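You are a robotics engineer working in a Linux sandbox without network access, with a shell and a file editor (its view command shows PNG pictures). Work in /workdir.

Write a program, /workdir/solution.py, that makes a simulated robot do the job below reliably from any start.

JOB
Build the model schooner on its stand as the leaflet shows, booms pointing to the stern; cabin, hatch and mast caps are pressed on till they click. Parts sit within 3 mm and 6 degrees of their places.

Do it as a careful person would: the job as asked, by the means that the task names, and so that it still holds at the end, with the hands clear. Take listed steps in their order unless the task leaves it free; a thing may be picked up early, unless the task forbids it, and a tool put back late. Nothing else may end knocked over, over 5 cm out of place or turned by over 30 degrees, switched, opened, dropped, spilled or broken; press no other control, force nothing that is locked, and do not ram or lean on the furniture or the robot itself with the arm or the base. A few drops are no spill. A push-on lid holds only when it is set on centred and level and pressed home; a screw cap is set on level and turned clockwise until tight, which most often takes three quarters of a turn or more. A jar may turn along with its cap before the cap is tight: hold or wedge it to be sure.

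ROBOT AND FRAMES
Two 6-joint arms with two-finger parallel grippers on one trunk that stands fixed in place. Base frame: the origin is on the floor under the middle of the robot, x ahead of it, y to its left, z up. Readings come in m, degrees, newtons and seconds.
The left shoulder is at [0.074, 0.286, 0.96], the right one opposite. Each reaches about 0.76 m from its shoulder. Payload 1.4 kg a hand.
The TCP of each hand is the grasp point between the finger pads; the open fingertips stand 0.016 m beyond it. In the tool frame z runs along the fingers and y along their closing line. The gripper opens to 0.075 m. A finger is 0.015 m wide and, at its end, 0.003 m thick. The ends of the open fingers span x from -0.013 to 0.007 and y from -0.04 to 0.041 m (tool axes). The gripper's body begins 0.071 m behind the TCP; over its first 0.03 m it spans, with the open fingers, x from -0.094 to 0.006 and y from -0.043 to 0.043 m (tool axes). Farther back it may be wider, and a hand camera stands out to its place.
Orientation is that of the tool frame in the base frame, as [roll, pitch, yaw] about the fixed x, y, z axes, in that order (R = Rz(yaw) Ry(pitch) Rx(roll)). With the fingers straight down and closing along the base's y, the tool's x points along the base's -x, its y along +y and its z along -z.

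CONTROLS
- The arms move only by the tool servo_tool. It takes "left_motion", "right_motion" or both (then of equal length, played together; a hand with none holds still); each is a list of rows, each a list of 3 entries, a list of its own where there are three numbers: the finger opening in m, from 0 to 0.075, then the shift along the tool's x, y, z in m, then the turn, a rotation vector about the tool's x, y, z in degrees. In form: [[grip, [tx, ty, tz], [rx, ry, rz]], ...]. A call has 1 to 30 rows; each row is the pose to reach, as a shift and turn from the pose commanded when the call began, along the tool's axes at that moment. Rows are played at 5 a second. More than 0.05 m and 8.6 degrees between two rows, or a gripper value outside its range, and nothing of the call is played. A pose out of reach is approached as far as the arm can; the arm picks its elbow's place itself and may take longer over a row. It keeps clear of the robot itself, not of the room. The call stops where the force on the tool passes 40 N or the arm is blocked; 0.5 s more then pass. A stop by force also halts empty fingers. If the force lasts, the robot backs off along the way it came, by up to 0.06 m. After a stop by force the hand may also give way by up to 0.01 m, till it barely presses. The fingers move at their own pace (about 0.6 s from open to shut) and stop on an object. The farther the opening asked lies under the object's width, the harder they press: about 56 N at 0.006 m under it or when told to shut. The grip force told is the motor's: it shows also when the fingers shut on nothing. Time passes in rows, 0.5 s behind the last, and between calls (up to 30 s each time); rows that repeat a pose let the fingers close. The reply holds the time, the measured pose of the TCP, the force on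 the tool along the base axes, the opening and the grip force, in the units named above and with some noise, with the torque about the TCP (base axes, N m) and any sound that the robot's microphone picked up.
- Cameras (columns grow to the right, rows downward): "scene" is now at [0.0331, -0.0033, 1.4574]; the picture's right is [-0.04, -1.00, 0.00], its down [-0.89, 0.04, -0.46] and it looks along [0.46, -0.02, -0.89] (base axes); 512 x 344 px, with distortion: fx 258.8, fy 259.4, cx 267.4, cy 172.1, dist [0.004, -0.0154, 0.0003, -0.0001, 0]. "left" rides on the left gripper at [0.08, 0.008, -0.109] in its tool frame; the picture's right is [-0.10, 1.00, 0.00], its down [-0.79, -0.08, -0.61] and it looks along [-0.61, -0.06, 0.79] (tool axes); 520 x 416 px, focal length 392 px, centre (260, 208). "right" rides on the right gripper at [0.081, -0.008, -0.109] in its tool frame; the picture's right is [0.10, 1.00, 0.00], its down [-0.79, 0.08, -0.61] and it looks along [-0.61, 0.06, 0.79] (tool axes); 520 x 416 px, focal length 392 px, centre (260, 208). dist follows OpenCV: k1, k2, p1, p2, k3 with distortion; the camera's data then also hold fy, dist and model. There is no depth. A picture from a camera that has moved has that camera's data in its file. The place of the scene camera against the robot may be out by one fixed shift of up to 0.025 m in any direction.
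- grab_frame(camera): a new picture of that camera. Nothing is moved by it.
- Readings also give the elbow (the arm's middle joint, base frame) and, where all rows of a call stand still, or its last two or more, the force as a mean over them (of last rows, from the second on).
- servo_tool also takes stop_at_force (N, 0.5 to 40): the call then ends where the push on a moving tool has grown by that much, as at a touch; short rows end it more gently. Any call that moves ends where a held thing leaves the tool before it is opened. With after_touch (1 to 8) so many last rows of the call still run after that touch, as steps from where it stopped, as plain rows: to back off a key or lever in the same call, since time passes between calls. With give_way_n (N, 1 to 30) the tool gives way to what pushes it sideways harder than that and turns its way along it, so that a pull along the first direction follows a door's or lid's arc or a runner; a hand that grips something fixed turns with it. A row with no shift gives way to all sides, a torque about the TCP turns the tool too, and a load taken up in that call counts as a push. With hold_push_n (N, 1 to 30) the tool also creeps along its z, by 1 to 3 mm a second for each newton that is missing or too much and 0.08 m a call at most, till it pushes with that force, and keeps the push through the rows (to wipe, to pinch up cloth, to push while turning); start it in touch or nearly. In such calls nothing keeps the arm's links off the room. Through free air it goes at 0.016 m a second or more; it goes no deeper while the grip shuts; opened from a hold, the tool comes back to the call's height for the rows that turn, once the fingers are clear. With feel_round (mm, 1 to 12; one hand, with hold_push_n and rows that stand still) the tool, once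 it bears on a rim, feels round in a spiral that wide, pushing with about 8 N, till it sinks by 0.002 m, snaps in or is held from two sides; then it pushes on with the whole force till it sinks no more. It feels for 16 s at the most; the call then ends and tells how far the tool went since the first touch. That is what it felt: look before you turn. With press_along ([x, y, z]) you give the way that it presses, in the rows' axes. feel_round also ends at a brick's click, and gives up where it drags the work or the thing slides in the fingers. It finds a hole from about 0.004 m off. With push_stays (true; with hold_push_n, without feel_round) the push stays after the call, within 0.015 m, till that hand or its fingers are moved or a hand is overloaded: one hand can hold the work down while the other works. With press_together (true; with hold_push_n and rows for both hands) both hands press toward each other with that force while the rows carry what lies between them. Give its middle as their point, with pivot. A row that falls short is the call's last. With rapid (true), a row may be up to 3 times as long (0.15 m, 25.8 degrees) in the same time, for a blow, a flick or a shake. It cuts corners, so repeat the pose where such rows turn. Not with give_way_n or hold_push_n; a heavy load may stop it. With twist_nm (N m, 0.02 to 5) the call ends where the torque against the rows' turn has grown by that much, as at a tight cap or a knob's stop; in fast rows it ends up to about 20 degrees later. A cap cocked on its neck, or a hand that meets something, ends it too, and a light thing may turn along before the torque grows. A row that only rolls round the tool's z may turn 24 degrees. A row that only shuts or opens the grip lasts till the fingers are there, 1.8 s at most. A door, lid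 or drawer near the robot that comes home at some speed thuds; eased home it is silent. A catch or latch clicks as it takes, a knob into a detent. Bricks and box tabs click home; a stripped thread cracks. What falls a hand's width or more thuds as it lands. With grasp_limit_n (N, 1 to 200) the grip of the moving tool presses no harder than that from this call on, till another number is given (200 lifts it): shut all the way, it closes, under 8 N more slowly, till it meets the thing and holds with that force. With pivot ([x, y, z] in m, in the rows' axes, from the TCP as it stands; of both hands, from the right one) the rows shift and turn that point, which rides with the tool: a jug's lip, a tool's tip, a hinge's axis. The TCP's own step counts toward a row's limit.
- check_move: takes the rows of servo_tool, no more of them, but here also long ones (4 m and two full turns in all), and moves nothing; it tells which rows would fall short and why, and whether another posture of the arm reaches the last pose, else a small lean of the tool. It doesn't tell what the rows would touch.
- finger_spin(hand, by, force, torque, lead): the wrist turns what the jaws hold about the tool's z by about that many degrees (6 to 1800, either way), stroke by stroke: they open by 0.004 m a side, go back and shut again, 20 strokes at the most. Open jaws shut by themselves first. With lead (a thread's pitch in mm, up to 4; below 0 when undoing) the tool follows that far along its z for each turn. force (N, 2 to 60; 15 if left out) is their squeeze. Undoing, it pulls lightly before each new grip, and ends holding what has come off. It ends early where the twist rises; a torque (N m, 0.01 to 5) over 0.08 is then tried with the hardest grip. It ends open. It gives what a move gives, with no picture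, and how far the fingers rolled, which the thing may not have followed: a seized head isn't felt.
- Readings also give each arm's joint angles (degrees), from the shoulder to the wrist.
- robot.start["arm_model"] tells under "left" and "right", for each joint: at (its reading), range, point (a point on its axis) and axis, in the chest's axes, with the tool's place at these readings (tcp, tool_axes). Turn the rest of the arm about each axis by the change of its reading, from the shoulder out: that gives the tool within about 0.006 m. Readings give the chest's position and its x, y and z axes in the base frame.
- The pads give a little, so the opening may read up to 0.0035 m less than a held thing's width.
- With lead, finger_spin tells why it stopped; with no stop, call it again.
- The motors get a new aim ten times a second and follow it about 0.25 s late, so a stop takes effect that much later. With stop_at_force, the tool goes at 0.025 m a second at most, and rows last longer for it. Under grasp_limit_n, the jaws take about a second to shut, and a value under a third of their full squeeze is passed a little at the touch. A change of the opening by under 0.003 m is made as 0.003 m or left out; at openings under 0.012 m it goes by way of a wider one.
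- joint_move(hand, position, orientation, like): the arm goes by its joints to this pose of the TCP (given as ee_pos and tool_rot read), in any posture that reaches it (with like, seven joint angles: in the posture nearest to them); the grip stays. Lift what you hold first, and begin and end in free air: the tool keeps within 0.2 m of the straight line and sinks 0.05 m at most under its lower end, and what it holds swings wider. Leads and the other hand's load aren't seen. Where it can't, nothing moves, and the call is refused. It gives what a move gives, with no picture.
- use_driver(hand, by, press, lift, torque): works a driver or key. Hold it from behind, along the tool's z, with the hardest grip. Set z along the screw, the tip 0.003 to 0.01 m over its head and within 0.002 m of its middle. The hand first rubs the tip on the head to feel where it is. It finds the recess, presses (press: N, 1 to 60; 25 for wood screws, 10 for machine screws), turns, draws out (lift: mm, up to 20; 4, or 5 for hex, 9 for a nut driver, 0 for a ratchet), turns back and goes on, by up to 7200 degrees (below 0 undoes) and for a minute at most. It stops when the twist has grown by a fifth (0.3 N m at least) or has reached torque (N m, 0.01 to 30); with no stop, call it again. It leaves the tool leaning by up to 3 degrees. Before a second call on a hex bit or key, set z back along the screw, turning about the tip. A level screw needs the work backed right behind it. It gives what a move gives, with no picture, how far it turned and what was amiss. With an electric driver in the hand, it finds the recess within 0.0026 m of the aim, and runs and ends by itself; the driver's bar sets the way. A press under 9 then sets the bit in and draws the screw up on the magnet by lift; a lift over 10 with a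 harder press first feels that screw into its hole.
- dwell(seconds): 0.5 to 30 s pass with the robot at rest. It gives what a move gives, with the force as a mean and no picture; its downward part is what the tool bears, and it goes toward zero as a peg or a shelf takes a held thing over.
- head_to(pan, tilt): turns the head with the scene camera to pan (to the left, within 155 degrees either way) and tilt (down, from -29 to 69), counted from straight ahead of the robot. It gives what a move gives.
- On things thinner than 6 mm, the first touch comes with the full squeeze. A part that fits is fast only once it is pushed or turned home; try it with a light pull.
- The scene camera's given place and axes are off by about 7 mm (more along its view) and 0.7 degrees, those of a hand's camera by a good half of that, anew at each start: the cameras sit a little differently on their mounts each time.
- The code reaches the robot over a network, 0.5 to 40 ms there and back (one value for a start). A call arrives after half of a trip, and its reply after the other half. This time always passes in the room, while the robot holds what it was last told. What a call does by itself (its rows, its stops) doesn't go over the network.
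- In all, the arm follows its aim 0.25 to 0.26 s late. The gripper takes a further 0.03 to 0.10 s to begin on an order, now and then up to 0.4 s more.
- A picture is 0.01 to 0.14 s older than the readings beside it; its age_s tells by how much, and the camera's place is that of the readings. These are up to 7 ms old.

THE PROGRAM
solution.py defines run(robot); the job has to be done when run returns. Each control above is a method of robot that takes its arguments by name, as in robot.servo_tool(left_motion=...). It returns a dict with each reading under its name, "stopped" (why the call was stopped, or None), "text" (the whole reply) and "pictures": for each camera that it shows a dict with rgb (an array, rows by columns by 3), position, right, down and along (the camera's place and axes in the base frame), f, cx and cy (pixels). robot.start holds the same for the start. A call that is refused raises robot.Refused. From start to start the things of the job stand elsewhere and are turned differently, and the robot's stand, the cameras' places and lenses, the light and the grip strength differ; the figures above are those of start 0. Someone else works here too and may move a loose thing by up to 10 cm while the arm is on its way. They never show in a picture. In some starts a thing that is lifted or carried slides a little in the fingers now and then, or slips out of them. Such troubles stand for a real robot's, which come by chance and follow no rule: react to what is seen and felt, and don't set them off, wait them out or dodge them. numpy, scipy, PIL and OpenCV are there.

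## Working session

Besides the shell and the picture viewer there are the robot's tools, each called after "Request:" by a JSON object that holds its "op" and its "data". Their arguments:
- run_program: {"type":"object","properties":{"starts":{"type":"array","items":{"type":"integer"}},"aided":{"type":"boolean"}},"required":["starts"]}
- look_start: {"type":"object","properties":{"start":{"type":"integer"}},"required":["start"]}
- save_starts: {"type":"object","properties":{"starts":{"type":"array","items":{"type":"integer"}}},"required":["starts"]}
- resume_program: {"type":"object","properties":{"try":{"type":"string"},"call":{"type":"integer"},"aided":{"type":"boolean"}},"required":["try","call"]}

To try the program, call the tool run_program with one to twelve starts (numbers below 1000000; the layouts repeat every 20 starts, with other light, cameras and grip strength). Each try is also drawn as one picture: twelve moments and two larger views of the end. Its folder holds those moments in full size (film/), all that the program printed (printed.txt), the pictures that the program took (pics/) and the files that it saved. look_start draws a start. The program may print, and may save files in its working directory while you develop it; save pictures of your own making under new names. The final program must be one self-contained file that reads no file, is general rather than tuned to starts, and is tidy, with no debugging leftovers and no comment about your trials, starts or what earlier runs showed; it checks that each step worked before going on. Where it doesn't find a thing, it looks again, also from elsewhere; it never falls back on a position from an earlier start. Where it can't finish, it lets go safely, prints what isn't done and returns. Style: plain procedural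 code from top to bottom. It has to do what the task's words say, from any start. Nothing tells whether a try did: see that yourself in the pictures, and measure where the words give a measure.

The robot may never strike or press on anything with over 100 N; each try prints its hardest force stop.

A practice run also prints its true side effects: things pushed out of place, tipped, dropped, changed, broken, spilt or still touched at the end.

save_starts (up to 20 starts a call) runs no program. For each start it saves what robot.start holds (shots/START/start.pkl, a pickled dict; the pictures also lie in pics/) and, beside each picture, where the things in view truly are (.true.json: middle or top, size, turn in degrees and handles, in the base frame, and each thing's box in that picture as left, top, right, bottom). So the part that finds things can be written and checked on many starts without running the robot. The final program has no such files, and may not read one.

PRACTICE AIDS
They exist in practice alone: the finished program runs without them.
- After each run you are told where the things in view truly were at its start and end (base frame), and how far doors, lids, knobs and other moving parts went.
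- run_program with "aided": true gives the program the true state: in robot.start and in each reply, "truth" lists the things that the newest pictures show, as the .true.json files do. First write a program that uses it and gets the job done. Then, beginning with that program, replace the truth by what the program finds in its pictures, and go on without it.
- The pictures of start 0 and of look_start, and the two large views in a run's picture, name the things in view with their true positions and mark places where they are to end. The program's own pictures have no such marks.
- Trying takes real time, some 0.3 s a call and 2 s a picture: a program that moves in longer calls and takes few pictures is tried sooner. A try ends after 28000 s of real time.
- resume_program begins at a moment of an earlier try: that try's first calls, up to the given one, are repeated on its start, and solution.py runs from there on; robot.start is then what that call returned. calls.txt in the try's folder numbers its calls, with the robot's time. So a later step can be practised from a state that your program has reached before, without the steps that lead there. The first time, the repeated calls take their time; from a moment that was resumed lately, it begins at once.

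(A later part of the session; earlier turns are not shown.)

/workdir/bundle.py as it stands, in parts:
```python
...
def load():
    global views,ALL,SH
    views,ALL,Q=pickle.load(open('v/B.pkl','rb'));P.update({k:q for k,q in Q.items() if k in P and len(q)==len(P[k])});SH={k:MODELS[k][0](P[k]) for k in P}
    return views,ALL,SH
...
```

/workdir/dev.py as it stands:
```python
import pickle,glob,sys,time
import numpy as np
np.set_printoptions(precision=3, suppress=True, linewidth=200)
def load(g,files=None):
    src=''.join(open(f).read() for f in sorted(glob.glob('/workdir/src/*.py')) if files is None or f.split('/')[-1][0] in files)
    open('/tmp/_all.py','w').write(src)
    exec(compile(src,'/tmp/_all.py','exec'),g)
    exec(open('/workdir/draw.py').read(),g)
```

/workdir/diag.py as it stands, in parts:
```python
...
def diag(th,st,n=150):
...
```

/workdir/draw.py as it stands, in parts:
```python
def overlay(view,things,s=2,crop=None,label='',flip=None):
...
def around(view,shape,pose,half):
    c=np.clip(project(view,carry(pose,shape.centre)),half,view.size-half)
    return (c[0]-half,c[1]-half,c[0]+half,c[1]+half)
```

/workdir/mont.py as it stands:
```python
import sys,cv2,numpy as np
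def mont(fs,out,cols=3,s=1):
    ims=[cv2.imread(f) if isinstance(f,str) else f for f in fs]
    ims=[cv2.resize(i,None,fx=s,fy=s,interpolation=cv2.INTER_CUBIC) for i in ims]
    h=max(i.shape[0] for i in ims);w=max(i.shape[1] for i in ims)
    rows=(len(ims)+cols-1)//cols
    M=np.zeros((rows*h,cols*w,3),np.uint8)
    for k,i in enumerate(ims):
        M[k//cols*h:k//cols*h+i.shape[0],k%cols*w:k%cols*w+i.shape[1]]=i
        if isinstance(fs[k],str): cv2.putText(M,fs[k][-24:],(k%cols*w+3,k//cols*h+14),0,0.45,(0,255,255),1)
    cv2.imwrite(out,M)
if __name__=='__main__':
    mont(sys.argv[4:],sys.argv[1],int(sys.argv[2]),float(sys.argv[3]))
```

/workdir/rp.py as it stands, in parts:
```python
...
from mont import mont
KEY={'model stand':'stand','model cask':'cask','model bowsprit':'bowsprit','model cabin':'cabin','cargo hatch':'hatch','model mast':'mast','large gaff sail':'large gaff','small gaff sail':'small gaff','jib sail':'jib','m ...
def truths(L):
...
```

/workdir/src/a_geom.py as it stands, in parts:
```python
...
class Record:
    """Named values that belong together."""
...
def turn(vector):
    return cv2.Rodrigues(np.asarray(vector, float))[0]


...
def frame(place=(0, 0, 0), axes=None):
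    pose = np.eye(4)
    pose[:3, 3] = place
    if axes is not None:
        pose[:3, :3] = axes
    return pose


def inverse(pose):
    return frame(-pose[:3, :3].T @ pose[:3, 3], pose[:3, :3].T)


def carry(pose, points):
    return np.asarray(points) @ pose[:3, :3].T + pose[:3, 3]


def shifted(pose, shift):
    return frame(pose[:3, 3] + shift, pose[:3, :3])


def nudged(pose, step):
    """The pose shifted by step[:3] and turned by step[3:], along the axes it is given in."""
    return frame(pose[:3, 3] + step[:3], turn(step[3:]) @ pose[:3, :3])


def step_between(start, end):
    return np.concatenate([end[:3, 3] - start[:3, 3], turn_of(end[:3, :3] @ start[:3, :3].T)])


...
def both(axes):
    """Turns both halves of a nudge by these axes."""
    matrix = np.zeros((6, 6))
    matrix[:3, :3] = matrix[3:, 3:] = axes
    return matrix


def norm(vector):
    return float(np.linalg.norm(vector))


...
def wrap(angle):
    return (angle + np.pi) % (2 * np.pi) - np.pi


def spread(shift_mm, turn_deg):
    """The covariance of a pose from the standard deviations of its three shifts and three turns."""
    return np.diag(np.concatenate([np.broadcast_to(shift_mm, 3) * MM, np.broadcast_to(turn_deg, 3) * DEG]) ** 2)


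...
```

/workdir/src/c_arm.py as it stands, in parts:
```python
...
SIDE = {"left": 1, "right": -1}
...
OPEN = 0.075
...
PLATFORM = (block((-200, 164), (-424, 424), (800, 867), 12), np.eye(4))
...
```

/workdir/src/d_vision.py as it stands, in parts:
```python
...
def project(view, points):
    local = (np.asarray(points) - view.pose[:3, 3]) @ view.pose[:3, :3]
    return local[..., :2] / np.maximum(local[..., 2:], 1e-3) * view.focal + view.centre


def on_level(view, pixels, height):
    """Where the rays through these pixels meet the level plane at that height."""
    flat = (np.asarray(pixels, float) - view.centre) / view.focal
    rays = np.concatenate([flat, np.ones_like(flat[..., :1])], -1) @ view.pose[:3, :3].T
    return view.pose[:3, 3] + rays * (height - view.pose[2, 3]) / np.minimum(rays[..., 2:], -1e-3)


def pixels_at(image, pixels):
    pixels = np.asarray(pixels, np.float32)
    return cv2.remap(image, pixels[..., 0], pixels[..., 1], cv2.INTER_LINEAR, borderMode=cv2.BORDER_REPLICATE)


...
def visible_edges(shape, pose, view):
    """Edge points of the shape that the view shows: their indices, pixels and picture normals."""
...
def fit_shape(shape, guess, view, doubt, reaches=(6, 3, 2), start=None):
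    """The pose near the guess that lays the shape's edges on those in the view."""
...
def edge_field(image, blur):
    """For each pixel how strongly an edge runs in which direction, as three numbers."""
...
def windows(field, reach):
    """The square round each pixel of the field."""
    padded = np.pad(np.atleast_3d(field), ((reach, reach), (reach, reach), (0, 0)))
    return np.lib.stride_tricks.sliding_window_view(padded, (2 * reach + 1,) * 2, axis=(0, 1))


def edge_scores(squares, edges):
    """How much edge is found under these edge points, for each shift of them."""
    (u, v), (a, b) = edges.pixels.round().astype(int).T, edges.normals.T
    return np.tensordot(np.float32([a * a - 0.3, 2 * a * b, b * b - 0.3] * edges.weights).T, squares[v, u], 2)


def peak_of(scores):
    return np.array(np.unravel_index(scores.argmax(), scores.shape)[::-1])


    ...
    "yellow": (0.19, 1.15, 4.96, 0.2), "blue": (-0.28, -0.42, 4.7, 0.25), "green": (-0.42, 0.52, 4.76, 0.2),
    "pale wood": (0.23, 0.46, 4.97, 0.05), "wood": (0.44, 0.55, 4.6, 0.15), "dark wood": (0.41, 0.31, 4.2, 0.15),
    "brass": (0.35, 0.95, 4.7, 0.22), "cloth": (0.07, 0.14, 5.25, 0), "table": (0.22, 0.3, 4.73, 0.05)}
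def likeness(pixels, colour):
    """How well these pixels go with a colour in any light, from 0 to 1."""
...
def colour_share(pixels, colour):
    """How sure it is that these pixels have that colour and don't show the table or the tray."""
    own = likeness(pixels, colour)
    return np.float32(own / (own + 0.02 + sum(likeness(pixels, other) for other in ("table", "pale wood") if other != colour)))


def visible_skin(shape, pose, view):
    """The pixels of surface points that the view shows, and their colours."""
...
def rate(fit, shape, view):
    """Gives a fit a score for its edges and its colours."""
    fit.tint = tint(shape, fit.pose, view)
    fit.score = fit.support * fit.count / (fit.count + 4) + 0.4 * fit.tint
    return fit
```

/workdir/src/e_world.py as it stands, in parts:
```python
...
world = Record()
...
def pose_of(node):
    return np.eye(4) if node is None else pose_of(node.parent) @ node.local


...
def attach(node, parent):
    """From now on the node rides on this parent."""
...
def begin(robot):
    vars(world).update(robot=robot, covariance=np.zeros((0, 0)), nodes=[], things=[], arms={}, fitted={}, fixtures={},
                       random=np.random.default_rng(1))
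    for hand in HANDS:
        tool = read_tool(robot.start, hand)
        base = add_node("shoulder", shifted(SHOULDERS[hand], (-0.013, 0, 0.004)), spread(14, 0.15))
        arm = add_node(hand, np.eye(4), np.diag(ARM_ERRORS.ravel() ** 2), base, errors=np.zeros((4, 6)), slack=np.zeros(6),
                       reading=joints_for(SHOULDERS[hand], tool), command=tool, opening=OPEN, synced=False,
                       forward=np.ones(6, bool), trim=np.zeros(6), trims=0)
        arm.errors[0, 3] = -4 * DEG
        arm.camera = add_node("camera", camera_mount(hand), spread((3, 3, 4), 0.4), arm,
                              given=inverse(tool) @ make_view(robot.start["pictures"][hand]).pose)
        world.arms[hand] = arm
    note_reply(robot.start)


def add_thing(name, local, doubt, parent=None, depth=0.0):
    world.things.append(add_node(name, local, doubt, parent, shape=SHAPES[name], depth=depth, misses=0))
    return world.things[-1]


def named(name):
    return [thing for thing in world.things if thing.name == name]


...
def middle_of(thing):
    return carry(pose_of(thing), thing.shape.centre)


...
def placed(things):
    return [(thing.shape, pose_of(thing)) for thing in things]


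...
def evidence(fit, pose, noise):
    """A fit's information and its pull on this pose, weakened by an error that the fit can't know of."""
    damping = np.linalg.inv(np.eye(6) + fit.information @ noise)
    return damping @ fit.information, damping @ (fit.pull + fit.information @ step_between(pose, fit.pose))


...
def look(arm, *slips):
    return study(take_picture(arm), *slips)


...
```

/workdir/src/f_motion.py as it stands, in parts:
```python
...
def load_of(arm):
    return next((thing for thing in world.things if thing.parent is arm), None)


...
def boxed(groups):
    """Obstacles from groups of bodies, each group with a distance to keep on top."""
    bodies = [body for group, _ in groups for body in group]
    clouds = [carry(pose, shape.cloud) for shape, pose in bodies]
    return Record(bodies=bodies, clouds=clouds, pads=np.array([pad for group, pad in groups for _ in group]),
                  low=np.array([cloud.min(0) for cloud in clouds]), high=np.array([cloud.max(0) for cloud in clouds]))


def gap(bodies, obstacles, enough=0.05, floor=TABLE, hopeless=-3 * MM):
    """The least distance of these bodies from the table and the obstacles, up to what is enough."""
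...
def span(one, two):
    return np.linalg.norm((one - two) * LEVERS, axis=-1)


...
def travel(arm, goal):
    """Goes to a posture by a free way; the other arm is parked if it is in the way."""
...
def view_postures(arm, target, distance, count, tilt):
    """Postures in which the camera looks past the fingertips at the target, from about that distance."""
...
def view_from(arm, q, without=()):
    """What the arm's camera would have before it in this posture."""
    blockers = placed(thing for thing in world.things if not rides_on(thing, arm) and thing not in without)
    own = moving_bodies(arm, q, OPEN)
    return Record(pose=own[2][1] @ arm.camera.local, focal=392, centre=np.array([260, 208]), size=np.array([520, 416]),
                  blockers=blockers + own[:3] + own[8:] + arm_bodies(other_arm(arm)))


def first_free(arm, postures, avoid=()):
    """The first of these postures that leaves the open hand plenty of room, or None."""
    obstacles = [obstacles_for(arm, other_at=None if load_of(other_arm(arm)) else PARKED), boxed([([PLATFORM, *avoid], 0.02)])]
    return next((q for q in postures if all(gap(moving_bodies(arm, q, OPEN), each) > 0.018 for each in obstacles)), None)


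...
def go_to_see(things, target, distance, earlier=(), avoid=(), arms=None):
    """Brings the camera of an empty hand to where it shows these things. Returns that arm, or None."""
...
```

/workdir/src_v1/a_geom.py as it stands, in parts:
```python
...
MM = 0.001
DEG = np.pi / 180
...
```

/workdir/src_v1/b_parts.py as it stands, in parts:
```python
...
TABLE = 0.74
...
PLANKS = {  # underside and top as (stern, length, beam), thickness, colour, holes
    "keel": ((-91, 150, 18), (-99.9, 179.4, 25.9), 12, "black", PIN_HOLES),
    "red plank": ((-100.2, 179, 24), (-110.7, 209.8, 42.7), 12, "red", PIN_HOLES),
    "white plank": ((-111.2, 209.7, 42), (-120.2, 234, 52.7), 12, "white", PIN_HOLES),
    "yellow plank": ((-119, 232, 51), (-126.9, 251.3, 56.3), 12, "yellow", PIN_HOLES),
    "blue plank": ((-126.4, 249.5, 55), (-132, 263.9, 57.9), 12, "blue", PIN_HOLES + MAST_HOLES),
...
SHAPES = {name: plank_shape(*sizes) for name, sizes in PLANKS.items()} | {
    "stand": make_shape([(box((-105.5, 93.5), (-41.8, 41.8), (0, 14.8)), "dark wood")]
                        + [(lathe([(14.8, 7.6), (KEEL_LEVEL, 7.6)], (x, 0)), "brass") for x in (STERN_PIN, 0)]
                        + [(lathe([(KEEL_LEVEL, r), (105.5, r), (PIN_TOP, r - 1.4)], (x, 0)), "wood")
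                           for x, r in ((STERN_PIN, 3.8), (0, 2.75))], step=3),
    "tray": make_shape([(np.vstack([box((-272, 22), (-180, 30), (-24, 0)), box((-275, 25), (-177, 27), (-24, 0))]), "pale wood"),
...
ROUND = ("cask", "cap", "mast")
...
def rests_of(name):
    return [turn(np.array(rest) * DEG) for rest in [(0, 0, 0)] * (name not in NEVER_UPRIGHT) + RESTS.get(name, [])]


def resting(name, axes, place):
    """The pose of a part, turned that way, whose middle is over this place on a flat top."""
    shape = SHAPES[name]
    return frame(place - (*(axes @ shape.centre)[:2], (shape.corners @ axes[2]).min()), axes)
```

```bash
cd /workdir; sed -i 's/fitted={}, fixtures={},/fitted={}, fixtures={"platform": PLATFORM},/' src/e_world.py; cat > src/g_find.py <<'E'
# ---------------------------------------------------------------- finding things

BIG = ("stand", "red plank", "blue plank", "yellow plank", "tray", "deck", "keel", "leaflet", "white plank")
FLAT = (*PLANKS, "tray", "stand")
FACING = ("tray", "leaflet")
LOOK_ALIKES = ("cask", "helm", "cap")
AREA = np.array([(0.14, -0.72), (0.96, 0.72)])


def plan_view(eye, pitch):
    """A view from this place straight down on the whole table, with that much of it to a pixel."""
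    view = Record(pose=frame(eye, np.diag([1, -1, -1])), focal=(eye[2] - TABLE) / pitch, blockers=[], pitch=pitch,
                  centre=np.array([eye[0] - AREA[0, 0], AREA[1, 1] - eye[1]]) / pitch, size=(np.ptp(AREA, axis=0) / pitch).astype(int))
    view.places = on_level(view, np.dstack(np.meshgrid(*map(np.arange, view.size))), TABLE)
    return view


MAP = plan_view(Z * 1000, 2 * MM)


def paint(image, view, points, value):
    """Fills the outline of these points in an image of the view."""
    if ((points - view.pose[:3, 3]) @ view.pose[:3, 2]).min() > 0.01:
        cv2.fillConvexPoly(image, cv2.convexHull(project(view, points).round().astype(np.int32)), value)
    return image


def flat_tops():
    """The corners and the colour of each known top that a part may lie on, the lowest first."""
    tops = [(carry(pose_of(thing), thing.shape.solids[0].points), thing.shape.solids[0].colour) for thing in world.things if thing.name in FLAT]
    return sorted(tops, key=lambda top: top[0][:, 2].max())


def ground_map():
    heights = np.full(MAP.size[::-1], TABLE, np.float32)
    for corners, _ in flat_tops():
        paint(heights, MAP, corners, corners[:, 2].max())
    return np.dstack([MAP.places[..., :2], heights])


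def coverage(view, places):
    """How well a hand's view shows each of these places, from 0 to 1."""
    free = np.ones(view.size[::-1], np.float32)
    free[[0, -1]] = free[:, [0, -1]] = 0
    for shape, pose in view.blockers:
        for solid in shape.solids[any(shape is SHAPES[name] for name in FLAT):]:
            paint(free, view, carry(pose, solid.points), 0)
    rays = view.pose[:3, 3] - places
    distance = np.linalg.norm(rays, axis=-1)
    return (pixels_at(cv2.erode(free, np.ones((7, 7))), project(view, places))
            * np.clip((0.7 - distance) / 0.35, 0, 1) * np.clip((rays[..., 2] / distance - 0.35) / 0.35, 0, 1))


def colour_heat(views, name):
    """For each cell of the map, how much a spot of the part's colours stands out there in these views."""
    shape = SHAPES[name]
    colours = np.array([solid.colour for solid in shape.solids])[shape.skin[:, 6].astype(int)]
    colours = [colour for colour in set(colours) if np.mean(colours == colour) > 0.15]
    places = ground_map() + Z * (0.04 if name == "large gaff" else 0.009)
    under = [(cv2.dilate(paint(np.zeros(MAP.size[::-1]), MAP, corners, 3), np.ones((9, 9))), colour) for corners, colour in flat_tops()]
    total, weight = np.zeros((2, *MAP.size[::-1]))
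    for view in views:
        shown = coverage(view, places)
        cells = shown > 0
        pixels = pixels_at(view.image, project(view, places))[cells]
        own = sum(likeness(pixels, colour) for colour in colours)
        rest = 0.02 + likeness(pixels, "table") + likeness(pixels, "pale wood")
        for mask, colour in under:
            rest[mask[cells] > 0] += 3 * likeness(pixels[mask[cells] > 0], colour)
        total[cells] += shown[cells] * own / (own + rest)
        weight += shown
    width = np.sort(np.ptp(shape.corners, axis=0))[1].clip(0, 0.03) / MAP.pitch
    near, round_it = (cv2.GaussianBlur(total, (0, 0), k * width) / (cv2.GaussianBlur(weight, (0, 0), k * width) + 0.2) for k in (0.3, 1.5))
    return near - round_it


def yaws_for(name, count):
    yaws = wrap(np.arange(count) * 2 * np.pi / count)
    return yaws[abs(yaws) < 40 * DEG] if name in FACING else yaws


def outline_heat(view, name):
    """For each cell of the map, how well a big thing that stands there, turned in the best way, goes with the view."""
    shape, level = SHAPES[name], plan_view(view.pose[:3, 3], 3 * MM)
    pixels = project(view, level.places)
    shown = cv2.erode(np.float32(((pixels > 0) & (pixels < view.size)).all(2)), np.ones((5, 5)))
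    image, half = pixels_at(view.image, pixels), int(1.6 * shape.radius / level.pitch) + 2
    for other, pose in view.blockers:
        if other is not SHAPES["tray"] and other is not SHAPES["leaflet"]:
            paint(shown, level, carry(pose, other.solids[0].points), 0)
    field = np.dstack([edge_field(image, 1.2), colour_share(image, shape.solids[0].colour)]) * cv2.erode(shown, np.ones((4, 4)))[..., None]
    field = np.pad(field, ((half, half), (half, half), (0, 0)))
    place = on_level(level, np.argwhere(shown).mean(0)[::-1], TABLE) if shown.any() else level.places[0, 0]
    wide, heat = Record(**vars(level) | dict(centre=level.centre + 1000, size=level.size + 2000)), 0
    for yaw in yaws_for(name, 90):
        pose, kernel = resting(name, turn(Z * yaw), place), np.zeros((2 * half + 1, 2 * half + 1, 4), np.float32)
        edges, skin = visible_edges(shape, pose, wide), visible_skin(shape, pose, wide)[0]
        (u, v), (x, y) = (np.clip(p - project(wide, place) + half + 0.5, 0, 2 * half).astype(int).T for p in (edges.pixels, skin))
        a, b = edges.normals.T
        np.add.at(kernel[..., :3], (v, u), ([a * a - 0.3, 2 * a * b, b * b - 0.3] * edges.weights).T / (edges.weights.sum() + 1))
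        np.add.at(kernel[..., 3], (y, x), 0.2 / max(len(skin), 1))
        heat = np.maximum(heat, cv2.matchTemplate(field, kernel, cv2.TM_CCORR))
    return pixels_at(heat, project(level, MAP.places))


def peaks_in(heat, count, apart):
    """The places of the highest peaks of a map."""
    places = []
    while len(places) < count and heat.max() > 0.04:
        places.append(MAP.places[tuple(peak_of(heat)[::-1])])
        cv2.circle(heat, peak_of(heat), int(apart / MAP.pitch), 0, -1)
    return places


def grounds_near(place, name):
    """The levels that a part may rest on at this place."""
    u, v = project(MAP, place).astype(int)
    return [TABLE] if name in BIG else np.unique(ground_map()[max(v - 4, 0):v + 5, max(u - 4, 0):u + 5, 2].round(3))


def likely_poses(view, name, place, within):
    """For each way of resting, the poses near a place whose edges and colours go best with the view."""
    shape, bare, poses = SHAPES[name], Record(**vars(view) | dict(blockers=[])), []
    scale = view.focal / norm(view.pose[:3, 3] - place)
    reach, blur = int(within * scale) + 2, max(1.2, shape.radius * scale / 45)
    squares = windows(edge_field(view.image, blur), reach)
    shares = {colour: windows(colour_share(view.image, colour), reach) for colour in {solid.colour for solid in shape.solids}}
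    for rest, ground in itertools.product(rests_of(name), grounds_near(place, name)):
        count = 1 if name in ROUND and abs(rest[2, 2]) > 0.999 else int(np.clip(2 * shape.radius * scale / blur, 24, 72))
        found = []
        for yaw in yaws_for(name, count):
            pose = resting(name, turn(Z * yaw) @ rest, np.array([*place[:2], ground]))
            edges = visible_edges(shape, pose, bare)
            pixels, colours = (values[::1 + len(values) // 50] for values in visible_skin(shape, pose, bare))
            if len(pixels):
                (u, v), middle = pixels.round().astype(int).T, carry(pose, shape.centre)
                scores = edge_scores(squares, edges) / (edges.weights.sum() + 4) + 0.3 / len(u) * sum(
                    shares[colour][v[colours == colour], u[colours == colour]].sum((0, 1)) for colour in set(colours))
                shift = on_level(view, project(view, middle) + peak_of(scores) - reach, middle[2]) - middle
                found.append((scores.max(), yaw, shifted(pose, shift)))
        poses += [(score, len(poses) + k, pose) for k, (score, _, pose) in enumerate(sorted(found, reverse=True)[:3])]
    return [pose for _, _, pose in sorted(poses, reverse=True)[:8]]


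def collides(name, pose):
    """Whether a thing in this pose would stick in a known one."""
    body = (SHAPES[name], pose)
    return gap([body], boxed([(placed(world.things) + [PLATFORM], 0)]), 0, floor=0, hopeless=-1) < (-0.004 if name in FLAT else -0.0025)


def sightings(view, name, place, within):
    """Fits of a thing of this name near a place, the best first."""
    shape, doubt = SHAPES[name], spread((3, 3, 1 + 9 * (view.camera is world.head)), (0.7, 0.7, 6))
    fits = [rate(fit_shape(shape, pose, view, doubt, (3, 2, 2)), shape, view) for pose in likely_poses(view, name, place, within)]
    return sorted(fits, key=lambda fit: -fit.score)


def candidates(views, name, wanted):
    """Fits of what looks most like a thing of this name in the wanted cells of the map, the best first."""
    fits, radius = [], SHAPES[name].radius
    for view in views:
        view.blockers = view.robot + placed(world.things)
    if name in BIG:
        for view in views:
            for place in peaks_in(outline_heat(view, name) * wanted, 3, 0.04):
                fits += sightings(view, name, place, 0.012)[:1]
    else:
        for place in peaks_in(colour_heat(views, name) * wanted, 5, max(0.7 * radius, 0.015)):
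            best = sorted(views, key=lambda view: -coverage(view, place[None, None] + Z * 0.02).item())[:2]
            seen = [fit for view in best for fit in sightings(view, name, place, 0.008 + 0.5 * radius)[:1]]
            fits += sorted(seen, key=lambda fit: -fit.score)[:1]
    return sorted((fit for fit in fits if fit.score > 0.45 and not collides(name, fit.pose)), key=lambda fit: -fit.score)


def joint_fit(name, pose, views, leaning):
    """The pose near this one that suits all the views; a leaning thing may be tilted and raised."""
    shape, slack = SHAPES[name], spread(0.5, 0.5)
    doubt, guess = spread((3, 3, 4 if leaning else 0.5), (12, 12, 8) if leaning else (1.5, 1.5, 8)), pose
    for reaches in ((5, 3), (3, 2)):
        parts = [evidence(fit_shape(shape, pose, view, doubt, reaches), pose, slack) for view in views]
        information = np.linalg.inv(doubt) + sum(part[0] for part in parts)
        pose = nudged(pose, np.linalg.solve(information, sum(part[1] for part in parts) + np.linalg.solve(doubt, step_between(pose, guess))))
    fits = [rate(fit_shape(shape, pose, view, slack, (2,)), shape, view) for view in views]
    sunk = max(0, TABLE - carry(pose, shape.corners)[:, 2].min() - MM)
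    return Record(name=name, pose=pose, doubt=np.linalg.inv(information) + slack, support=np.mean([fit.support for fit in fits]),
                  score=np.mean([fit.score for fit in fits]) - 0.04 * leaning - 30 * sunk)


def inspect(name, pose):
    """Looks closely, from two sides, at what seems to be a thing in this pose, and takes note of what it is."""
    probe, views = Record(shape=SHAPES[name], local=pose, parent=None), []
    middle = middle_of(probe)
    for _ in range(2):
        arm = go_to_see([probe], middle, 0.18 + 1.2 * probe.shape.radius, [view.pose[:3, 3] for view in views], placed([probe]))
        views += [look(arm)] if arm else []
    names = [other for other in (LOOK_ALIKES if name in LOOK_ALIKES else [name]) if is_missing(other)]
    fits = [joint_fit(other, fit.pose, views, leaning) for other in names for view in views
            for fit in sightings(view, other, middle, 0.015)[:4] for leaning in (False, True)[:1 + (other not in FACING + ("stand",))]]
    fits = sorted((fit for fit in fits if not collides(fit.name, fit.pose)), key=lambda fit: -fit.score)
    say_fits(name, pose, fits, views)  #D
    if fits and fits[0].score > 0.6 and fits[0].support > 0.33:
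        back = inverse(views[-1].pose)
        thing = add_thing(fits[0].name, back @ fits[0].pose, both(back[:3, :3]) @ fits[0].doubt @ both(back[:3, :3]).T, views[-1].camera)
        attach(thing, None)


def is_missing(name):
    return len(named(name)) < 1 + (name in ROUND)


def survey(wanted, most):
    """Pictures from the hands that together show the wanted cells of the map."""
    places, need, views = ground_map()[::12, ::12], wanted[::12, ::12].astype(float), []
    for arm in world.arms.values():
        reachable = np.linalg.norm(places - arm.parent.local[:3, 3], axis=2) < 0.8
        own, postures = need * reachable * (places[..., 1] * SIDE[arm.name] > -0.08), []
        while not load_of(arm) and len(postures) < most and own.sum() > 0.08 * wanted[::12, ::12].sum() / most + 1:
            targets = world.random.choice(places.reshape(-1, 3), 30, p=own.ravel() / own.sum())
            options = [q for target in targets for q in itertools.islice(view_postures(arm, target, 0.37, 40, 40), 2)]
            posture = first_free(arm, sorted(options, key=lambda q: -(coverage(view_from(arm, q), places) * own).sum()))
            if posture is None:
                break
            left = 1 - 0.8 * coverage(view_from(arm, posture), places)
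            own, need, postures = own * left, need * left, postures + [posture]
        while postures:
            arm.opening = OPEN
            travel(arm, postures.pop(span(np.array(postures), arm.q).argmin()))
            views.append(look(arm))
            say("survey", None, views[-1])  #D
    return views


def cells_near(place, distance):
    return np.linalg.norm((MAP.places - place)[..., :2], axis=2) < distance


def find(names, views, wanted):
    """Finds the missing things of these names among what the views show of the wanted cells."""
    for name in names:
        for fit in candidates(views, name, wanted) if views and is_missing(name) else ():
            if is_missing(name) and not collides(name, fit.pose):
                inspect(name, fit.pose)


E
cat > t32.py <<'E'
from rp import *
SM=['large gaff','cabin','hatch','bowsprit','cap','cask','helm']
for s in map(int,sys.argv[1:]):
    vs,T=pickle.load(open(f'v/S{s}.pkl','rb'));begin(Record(start=pickle.load(open('shots/0/start.pkl','rb'))));world.head=1
    for v in vs: v.robot=[(b,p) for b,p in v.own];v.fields={}
    v=vs[0];v.camera=1;out=[];t0=time.time();ref=dict(vs[0].things)
    for n in BIG:
        f=candidates([v],n,1.)
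        if not f: out.append(n[:4]+' none');continue
        e=step_between(ref[n],f[0].pose) if n in ref else np.zeros(6)
        out.append(f"{n[:4]} {f[0].support:.2f}/{f[0].tint:.1f}/{f[0].score-(f[1].score if f[1:] else 0):.2f}"+('' if norm(e[:2])<.02 and abs(e[5])<.1 else ' BAD'))
        add_thing(n,f[0].pose,spread(1,1))
    print(s,round(time.time()-t0),*out,flush=True)
    pickle.dump(overlay(v,placed(world.things),.95,label=str(s)),open(f'/tmp/o{s}.pkl','wb'))
E
export OMP_NUM_THREADS=1 OPENBLAS_NUM_THREADS=1; python t32.py 100 101 102 103 104 105 > /tmp/a.txt 2>&1 & python t32.py 106 107 108 109 110 111 > /tmp/b.txt 2>&1; wait; cat /tmp/a.txt /tmp/b.txt; python -c "
import pickle;from mont import mont;mont([pickle.load(open(f'/tmp/o{s}.pkl','rb')) for s in range(100,112)],'v/a.png',4)"
```

```text
100 18 stan 0.61/0.7/0.31 red  0.80/0.9/0.23 blue 0.67/1.0/0.18 yell 0.66/1.0/0.20 tray 0.57/0.7/0.21 deck 0.64/0.6/0.24 keel 0.55/1.0/0.32 leaf 0.83/0.9/0.23 whit 0.84/0.9/0.01
101 18 stan 0.65/0.7/0.26 red  0.78/0.9/0.19 blue 0.63/0.9/0.17 yell 0.59/0.9/0.15 tray 0.61/0.8/0.19 deck 0.63/0.9/0.17 keel 0.26/0.9/0.04 BAD leaf 0.72/0.8/1.02 whit 0.79/0.9/0.18
102 18 stan 0.77/0.7/0.36 red  0.81/0.9/1.16 blue 0.76/0.9/0.17 yell 0.63/0.9/0.17 tray 0.67/0.7/0.16 deck 0.66/0.5/0.22 keel 0.62/1.0/0.25 leaf 0.76/0.9/0.62 whit 0.70/1.0/0.02
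103 18 stan 0.73/0.8/0.37 red  0.82/0.9/0.27 blue 0.79/0.9/0.18 yell 0.63/1.0/0.43 tray 0.47/0.8/0.12 deck 0.66/0.8/0.29 keel 0.58/0.9/0.29 leaf 0.93/0.8/1.20 whit 0.60/0.9/0.12
104 18 stan 0.59/0.6/0.16 red  0.80/0.9/0.22 blue 0.64/0.9/0.13 yell 0.61/1.0/0.14 tray 0.58/0.7/0.21 deck 0.62/0.7/0.16 keel 0.58/1.0/0.07 leaf 0.77/0.9/1.11 whit 0.63/1.0/0.16
105 18 stan 0.63/0.6/0.24 red  0.82/0.9/0.23 blue 0.68/0.9/0.14 yell 0.61/1.0/0.16 tray 0.65/0.6/0.17 deck 0.62/0.6/0.19 keel 0.62/1.0/0.22 leaf 0.81/0.9/1.14 whit 0.63/1.0/0.17
106 18 stan 0.67/0.7/0.29 red  0.79/0.9/0.22 blue 0.71/0.9/0.16 yell 0.63/0.9/0.20 tray 0.54/0.7/0.30 deck 0.65/0.8/0.20 keel 0.63/0.9/0.29 leaf 0.94/0.9/1.25 whit 0.67/1.0/0.19
107 18 stan 0.61/0.7/0.33 red  0.87/0.9/0.54 blue 0.64/1.0/0.16 yell 0.70/1.0/0.19 tray 0.62/0.7/0.24 deck 0.78/0.7/0.29 keel 0.63/0.9/0.07 leaf 0.87/0.9/0.37 whit 0.55/0.9/0.00
108 18 stan 0.66/0.8/0.96 red  0.76/0.8/1.06 blue 0.66/0.8/0.17 yell 0.65/0.1/0.12 tray 0.55/0.7/0.17 deck 0.68/0.8/0.25 keel 0.70/0.7/0.98 leaf 0.87/0.8/0.49 whit 0.59/0.9/0.18
109 18 stan 0.59/0.7/0.30 red  0.82/1.0/0.27 blue 0.65/1.0/0.15 yell 0.63/1.0/0.19 tray 0.63/0.8/0.19 deck 0.66/0.8/0.20 keel 0.51/1.0/0.17 leaf 0.78/0.8/0.30 whit 0.54/0.9/0.07
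110 18 stan 0.68/0.8/0.33 red  0.83/0.9/0.10 blue 0.69/0.9/0.18 yell 0.63/0.9/0.18 tray 0.66/0.8/0.23 deck 0.71/0.9/0.26 keel 0.66/0.8/0.97 leaf 0.96/0.7/1.18 whit 0.65/0.8/0.19
111 18 stan 0.73/0.8/0.26 red  0.80/1.0/1.16 blue 0.63/0.9/0.16 yell 0.67/0.0/0.12 BAD tray 0.67/0.7/0.18 deck none keel 0.38/0.4/0.00 BAD leaf 0.83/0.8/1.12 whit 0.50/0.8/0.02 BAD
```

View /workdir/v/a.png

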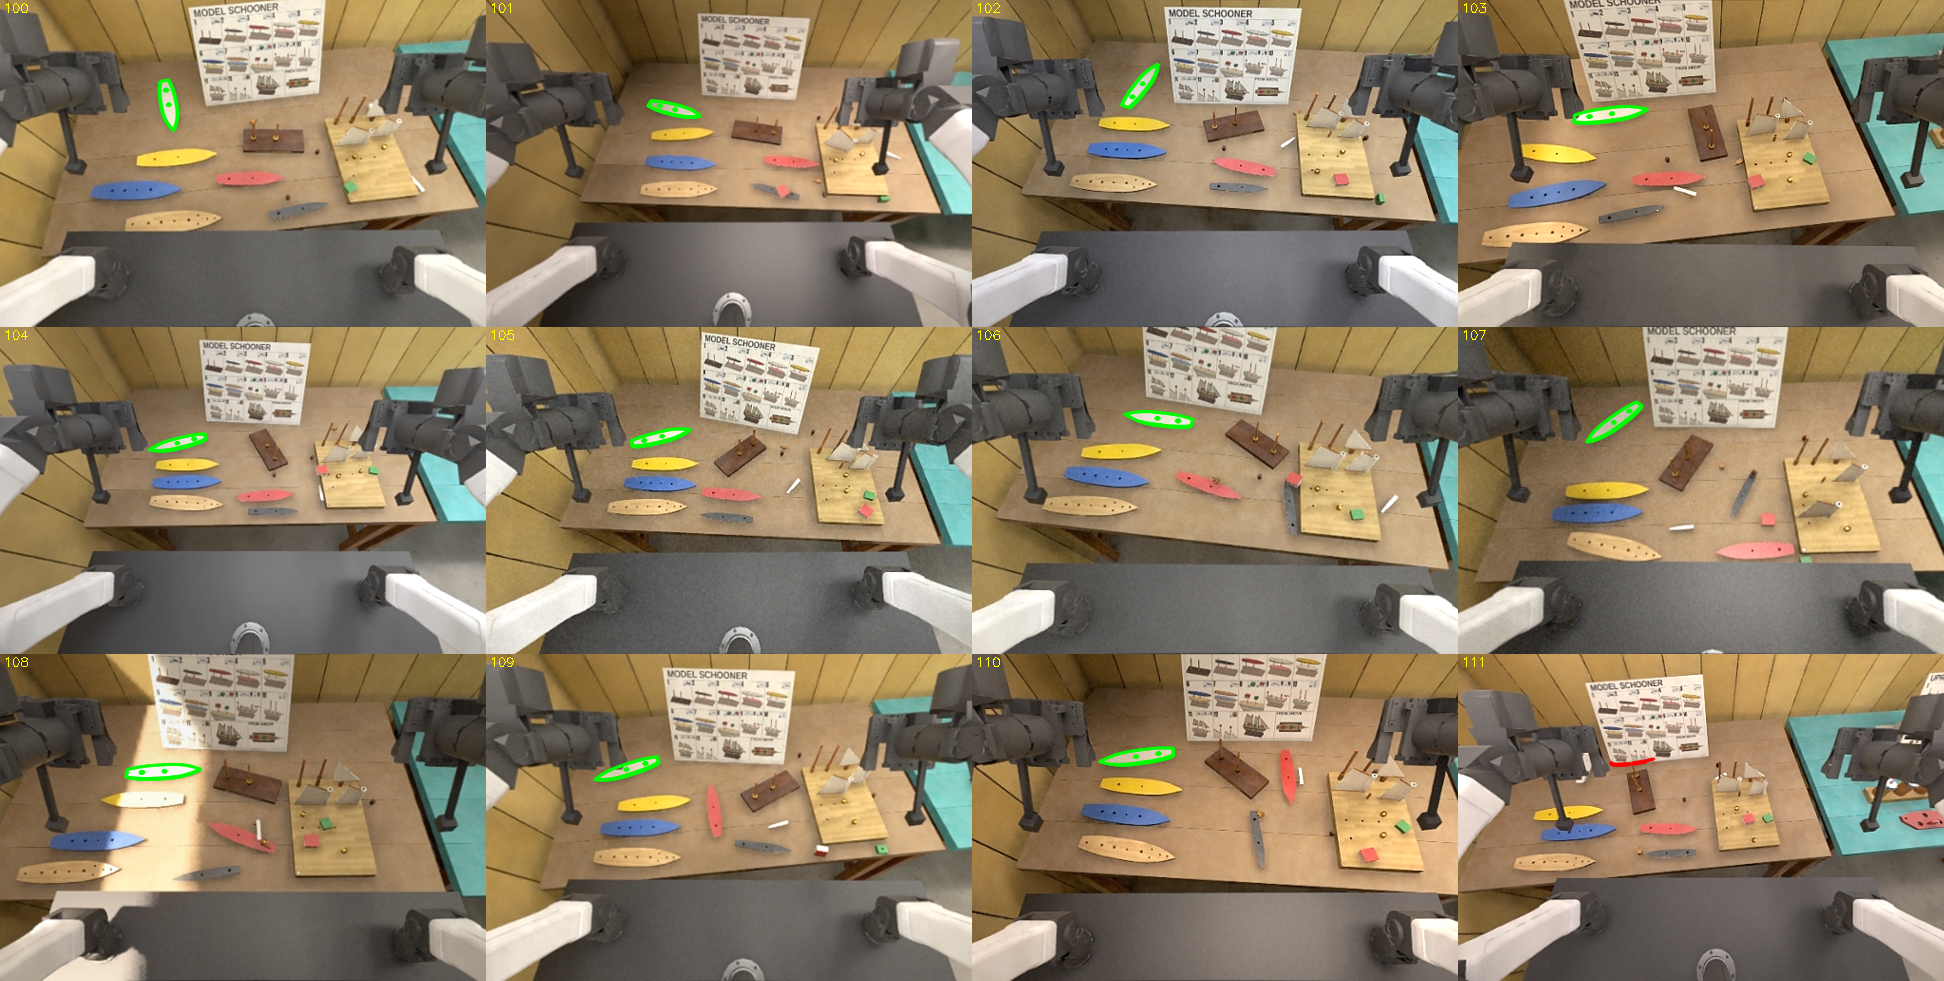

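```bash
cd /workdir; cat > t33.py <<'E'
from rp import *
SM=['large gaff','cabin','hatch','bowsprit','cap','cask','helm']
for s in map(int,sys.argv[1:]):
    vs,T=pickle.load(open(f'v/S{s}.pkl','rb'));begin(Record(start=pickle.load(open('shots/0/start.pkl','rb'))));world.head=1
    for v in vs: v.robot=[(b,p) for b,p in v.own];v.fields={}
    vs[0].camera=1;out=[];t0=time.time();ims=[]
    for n,p in vs[-1].things:
        if n not in SM: add_thing(n,p,spread(1,1))
    add_thing('leaflet',candidates(vs[:1],'leaflet',1.)[0].pose,spread(1,1));vs=vs[3:]
    for n in SM:
        F=candidates(vs,n,1.);o=[]
        for k,f in enumerate(F):
            c=carry(f.pose,SHAPES[n].centre);d,m=min([(norm(t['centre']-c),KEY[t['name']]) for t in T])
            o.append('%s%.2f'%('+' if m==n and d<.015 else '-'+m[:3] if d<.015 else '?',f.score))
            if k<1+(n in ROUND):
                v=max(vs,key=lambda v:coverage(v,c[None,None]+Z*.02).item());v.blockers=v.robot+placed(world.things);h=25 if n!='large gaff' and n!='bowsprit' else 50 if n=='bowsprit' else 100
                ims.append(overlay(v,[(SHAPES[n],f.pose)],75/h,around(v,SHAPES[n],f.pose,h),'%s %.2f'%(n[:5],f.score)))
        if n=='large gaff' and F: add_thing(n,F[0].pose,spread(1,1))
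        out.append(n[:5]+'[%d] '%sum(KEY[t['name']]==n for t in T)+' '.join(o[:4]))
    print(s,round(time.time()-t0),' | '.join(out),flush=True)
    pickle.dump(ims+[ims[0]*0]*(9-len(ims)),open(f'/tmp/o{s}.pkl','wb'))
E
export OMP_NUM_THREADS=1 OPENBLAS_NUM_THREADS=1; python t33.py 100 101 102 103 104 105 > /tmp/a.txt 2>&1 & python t33.py 106 107 108 109 110 111 > /tmp/b.txt 2>&1; wait; cat /tmp/a.txt /tmp/b.txt; python -c "
import pickle;from mont import mont;mont([i for s in range(100,112) for i in pickle.load(open(f'/tmp/o{s}.pkl','rb'))],'v/a.png',9)"
```

```text
100 36 large[1] +1.00 ?0.89 ?0.87 ?0.77 | cabin[0] ?0.75 ?0.54 ?0.54 ?0.49 | hatch[0] ?1.01 ?1.00 ?1.00 ?1.00 | bowsp[1] ?0.68 ?0.67 ?0.66 | cap[0] ?0.88 ?0.86 ?0.49 | cask[2] +1.04 +0.96 -hel0.54 ?0.49 | helm[1] +0.70 ?0.53 ?0.53 ?0.46
101 39 large[1] +0.88 ?0.67 ?0.55 | cabin[1] +0.97 ?0.67 | hatch[1] +0.99 +0.99 +0.99 +0.99 | bowsp[1] +0.89 +0.88 ?0.81 ?0.61 | cap[0] ?1.05 ?1.00 ?0.65 ?0.51 | cask[2] +0.88 +0.80 -hel0.51 | helm[1] +0.70 ?0.49 ?0.48
102 39 large[1] +1.03 +1.00 ?0.56 | cabin[1] +1.10 +1.10 ?0.61 ?0.47 | hatch[0] ?0.95 ?0.94 ?0.94 ?0.94 | bowsp[1] ?0.65 ?0.57 ?0.56 ?0.53 | cap[0] ?1.04 ?0.92 ?0.49 ?0.45 | cask[2] +1.06 +0.95 ?0.49 ?0.49 | helm[1] ?0.51
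103 30 large[1] ?1.06 ?0.74 ?0.70 ?0.50 | cabin[1] +1.01 ?0.78 ?0.76 ?0.64 | hatch[0] ?0.96 ?0.95 ?0.95 ?0.95 | bowsp[1] +1.14 +1.02 ?0.82 ?0.76 | cap[0] ?0.99 ?0.95 ?0.56 ?0.56 | cask[2] +1.11 -hel0.57 ?0.52 | helm[1] +0.74 +0.73 ?0.63
104 44 large[1] +1.08 +1.08 | cabin[1] +1.08 ?0.62 ?0.62 | hatch[1] +0.98 +0.97 +0.97 +0.97 | bowsp[1] +0.95 +0.94 ?0.62 ?0.45 | cap[0] ?1.01 ?0.87 -hel0.50 ?0.48 | cask[2] +1.05 +0.99 -hel0.49 | helm[1] +0.65
105 38 large[1] ?0.89 +0.76 ?0.65 +0.61 | cabin[1] +0.98 ?0.70 ?0.54 ?0.51 | hatch[1] +0.94 +0.94 +0.94 +0.93 | bowsp[1] +1.15 +1.13 ?1.05 ?0.69 | cap[1] +1.08 ?1.04 ?0.48 ?0.48 | cask[2] +0.99 +0.98 ?0.46 -hel0.45 | helm[1] +0.68 -cap0.49 ?0.46
106 37 large[1] ?0.77 ?0.59 | cabin[1] +1.04 -bow0.52 | hatch[0] ?1.01 ?1.01 ?1.01 ?1.01 | bowsp[1] +1.19 +1.19 +1.19 ?0.78 | cap[0] ?0.92 ?0.89 -hel0.81 | cask[2] +0.99 +0.96 -hel0.56 ?0.47 | helm[1] +0.62 ?0.54 ?0.53 ?0.46
107 30 large[1] ?0.92 ?0.89 ?0.85 ?0.81 | cabin[1] +0.88 ?0.64 ?0.56 ?0.56 | hatch[0] ?1.07 ?1.00 ?1.00 ?1.00 | bowsp[1] +1.06 +1.06 | cap[0] ?1.08 ?1.01 ?1.01 ?0.63 | cask[2] +1.07 -hel0.55 | helm[1] +0.64 +0.63 ?0.47 ?0.47
108 49 large[1] ?0.69 ?0.54 ?0.52 | cabin[1] +0.96 ?0.54 ?0.54 ?0.53 | hatch[0] ?1.04 ?1.04 ?1.04 ?1.04 | bowsp[1] ?0.68 ?0.68 ?0.65 ?0.63 | cap[0] ?1.03 ?1.01 -hel0.69 ?0.62 | cask[2] +1.09 +1.04 ?0.53 ?0.53 | helm[1] +0.72
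109 37 large[1] ?0.72 ?0.57 ?0.48 | cabin[1] ?1.00 ?0.90 ?0.50 ?0.48 | hatch[1] ?0.86 ?0.85 ?0.82 | bowsp[1] ?0.82 ?0.69 ?0.65 | cap[1] ?0.83 ?0.83 ?0.81 ?0.71 | cask[2] ?0.91 ?0.57 ?0.50 | helm[1] ?0.59 ?0.47 ?0.47
110 38 large[1] ?0.80 ?0.56 ?0.52 | cabin[1] +0.95 ?0.66 ?0.53 ?0.51 | hatch[0] ?1.11 ?1.11 ?1.11 ?1.11 | bowsp[1] +0.93 +0.92 ?0.70 ?0.60 | cap[0] ?1.05 ?1.00 -hel0.75 ?0.53 | cask[2] +1.02 +1.01 ?0.55 ?0.55 | helm[1] +0.78 ?0.47 ?0.46
111 41 large[1] ?0.97 +0.86 ?0.71 ?0.56 | cabin[1] +1.03 ?0.56 ?0.55 ?0.54 | hatch[1] +0.97 +0.97 +0.97 +0.96 | bowsp[1] +1.13 +0.94 ?0.57 ?0.56 | cap[1] +1.05 ?0.92 ?0.68 ?0.53 | cask[2] +1.08 +1.01 -hel0.66 | helm[1] +0.71 ?0.52 ?0.51 -cap0.47
```

View /workdir/v/a.png

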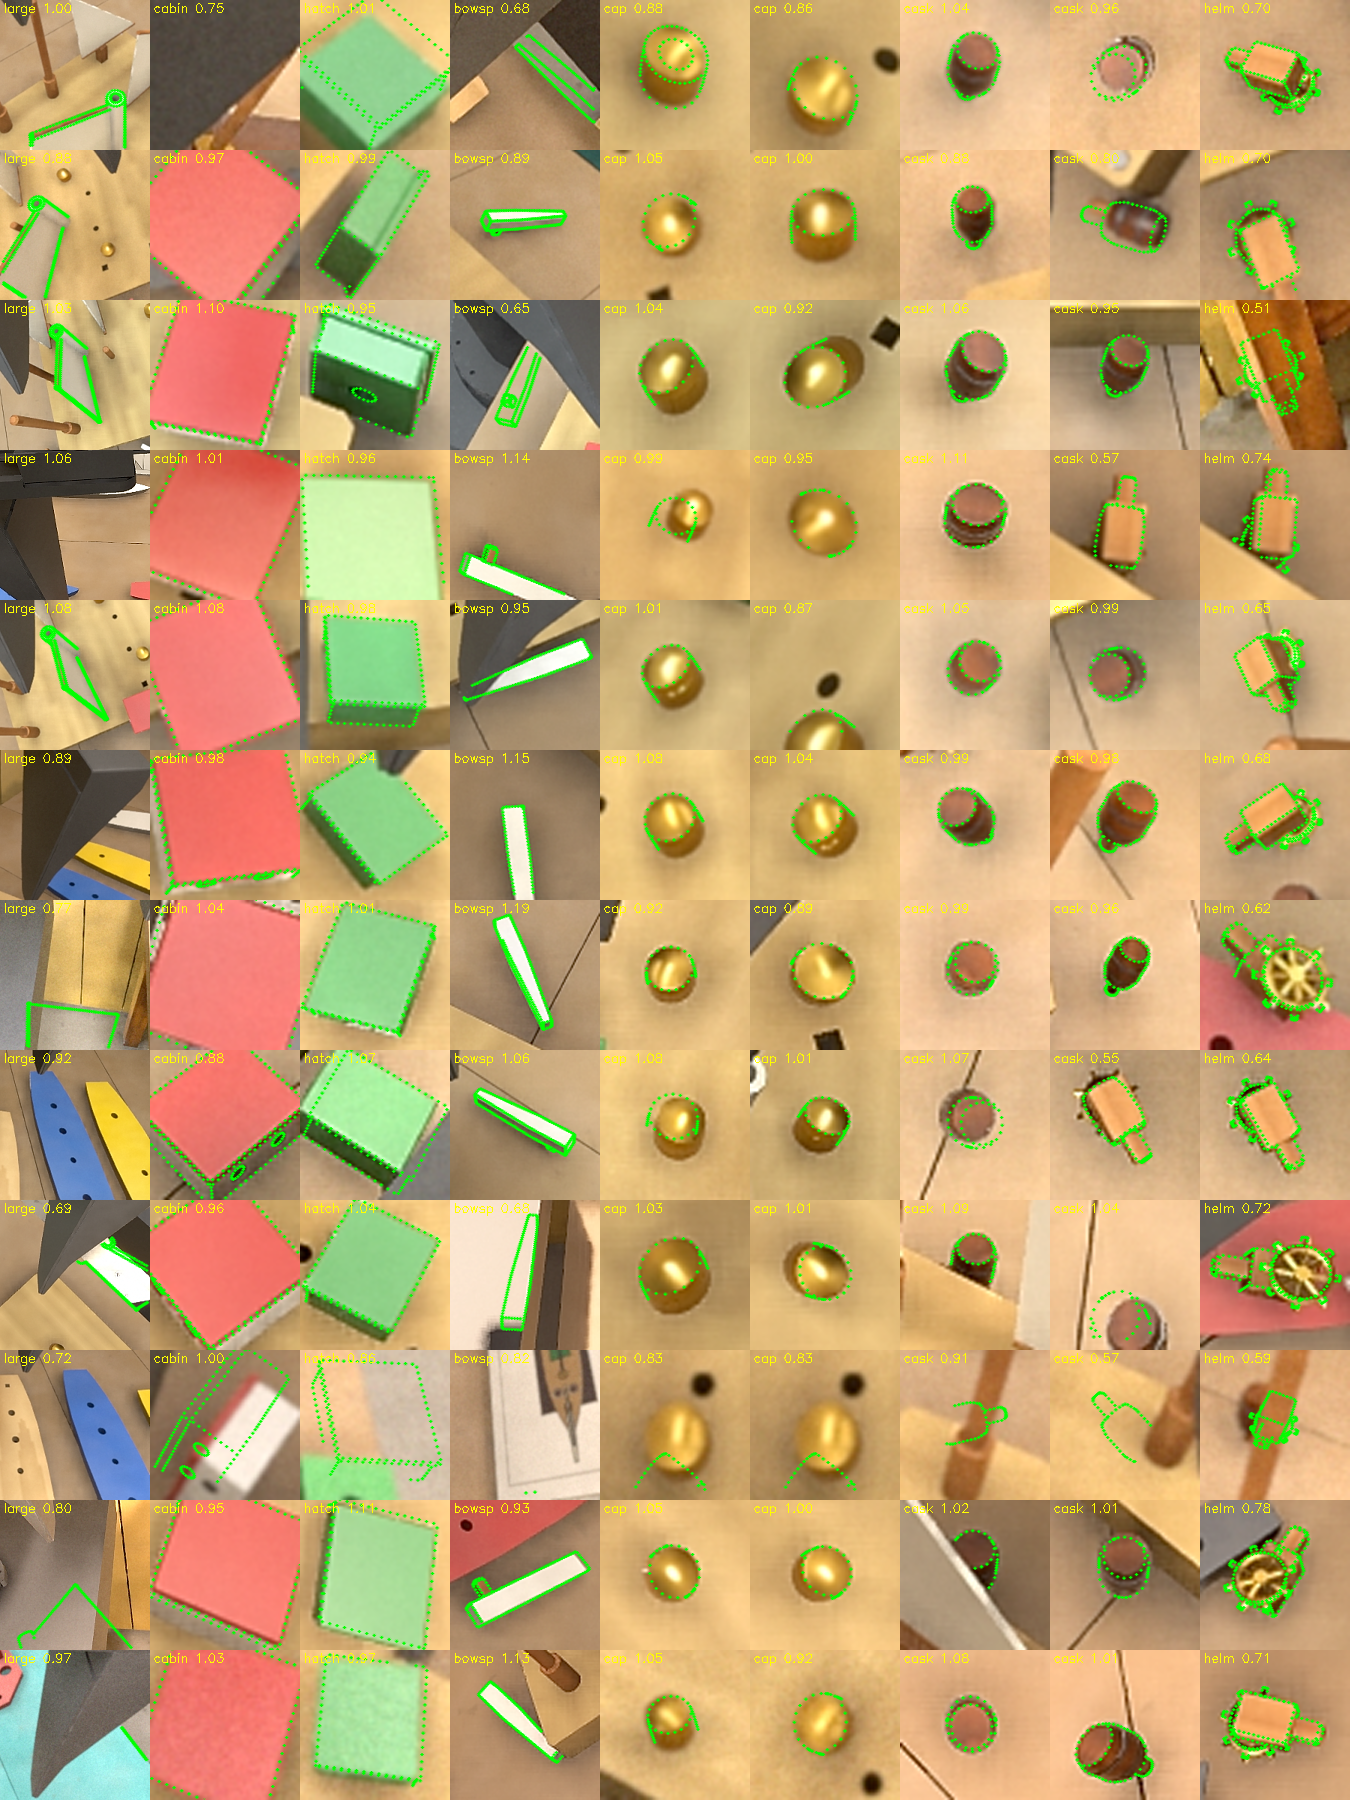

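```bash
cd /workdir; cat > t34.py <<'E'
from rp import *
for s in range(100,112):
    vs,T=pickle.load(open(f'v/S{s}.pkl','rb'));tr=dict(vs[-1].things)['tray']
    print(s,[(KEY[t['name']][:5],(carry(inverse(tr),t['centre'])*1000).round().tolist(),t['tilt'],t.get('size') if KEY[t['name']]=='cap' else t['yaw']) for t in T if KEY[t['name']] in('cap','large gaff')])
ims=[]
for s in (100,104,105,111):
    vs,T=pickle.load(open(f'v/S{s}.pkl','rb'));tr=dict(vs[-1].things)['tray'];c=carry(tr,np.array([-.15,-.075,0]))
    for v in vs: v.blockers=v.own
    for v in sorted(vs[3:],key=lambda v:-coverage(v,c[None,None]).item())[:2]:
        u=project(v,c);ims.append(overlay(v,[(SHAPES['tray'],tr)],1.6,(u[0]-130,u[1]-110,u[0]+130,u[1]+110),str(s)))
mont(ims,'v/a.png',4)
E
export OMP_NUM_THREADS=1 OPENBLAS_NUM_THREADS=1; python t34.py
```

```text
100 [('large', [-87.0, -23.0, 53.0], 1, -85.0)]
101 [('large', [-90.0, -26.0, 53.0], 1, -116.0)]
102 [('large', [-31.0, -45.0, 53.0], 1, -95.0)]
103 [('large', [-36.0, -32.0, 53.0], 1, -76.0)]
104 [('large', [-81.0, -26.0, 53.0], 1, -84.0)]
105 [('large', [-31.0, -70.0, 53.0], 1, -95.0), ('cap', [-162.0, -75.0, 7.0], 0, [0.015, 0.015, 0.015])]
106 [('large', [-65.0, -28.0, 53.0], 1, -96.0)]
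107 [('large', [-178.0, -18.0, 53.0], 1, -87.0)]
108 [('large', [-64.0, -28.0, 53.0], 1, -89.0)]
109 [('large', [-97.0, -41.0, 53.0], 1, -86.0), ('cap', [-135.0, -76.0, 7.0], 0, [0.015, 0.015, 0.015])]
110 [('large', [-41.0, -19.0, 53.0], 1, -93.0)]
111 [('large', [-39.0, -26.0, 53.0], 1, -88.0), ('cap', [-252.0, -90.0, 7.0], 0, [0.015, 0.015, 0.015])]
```

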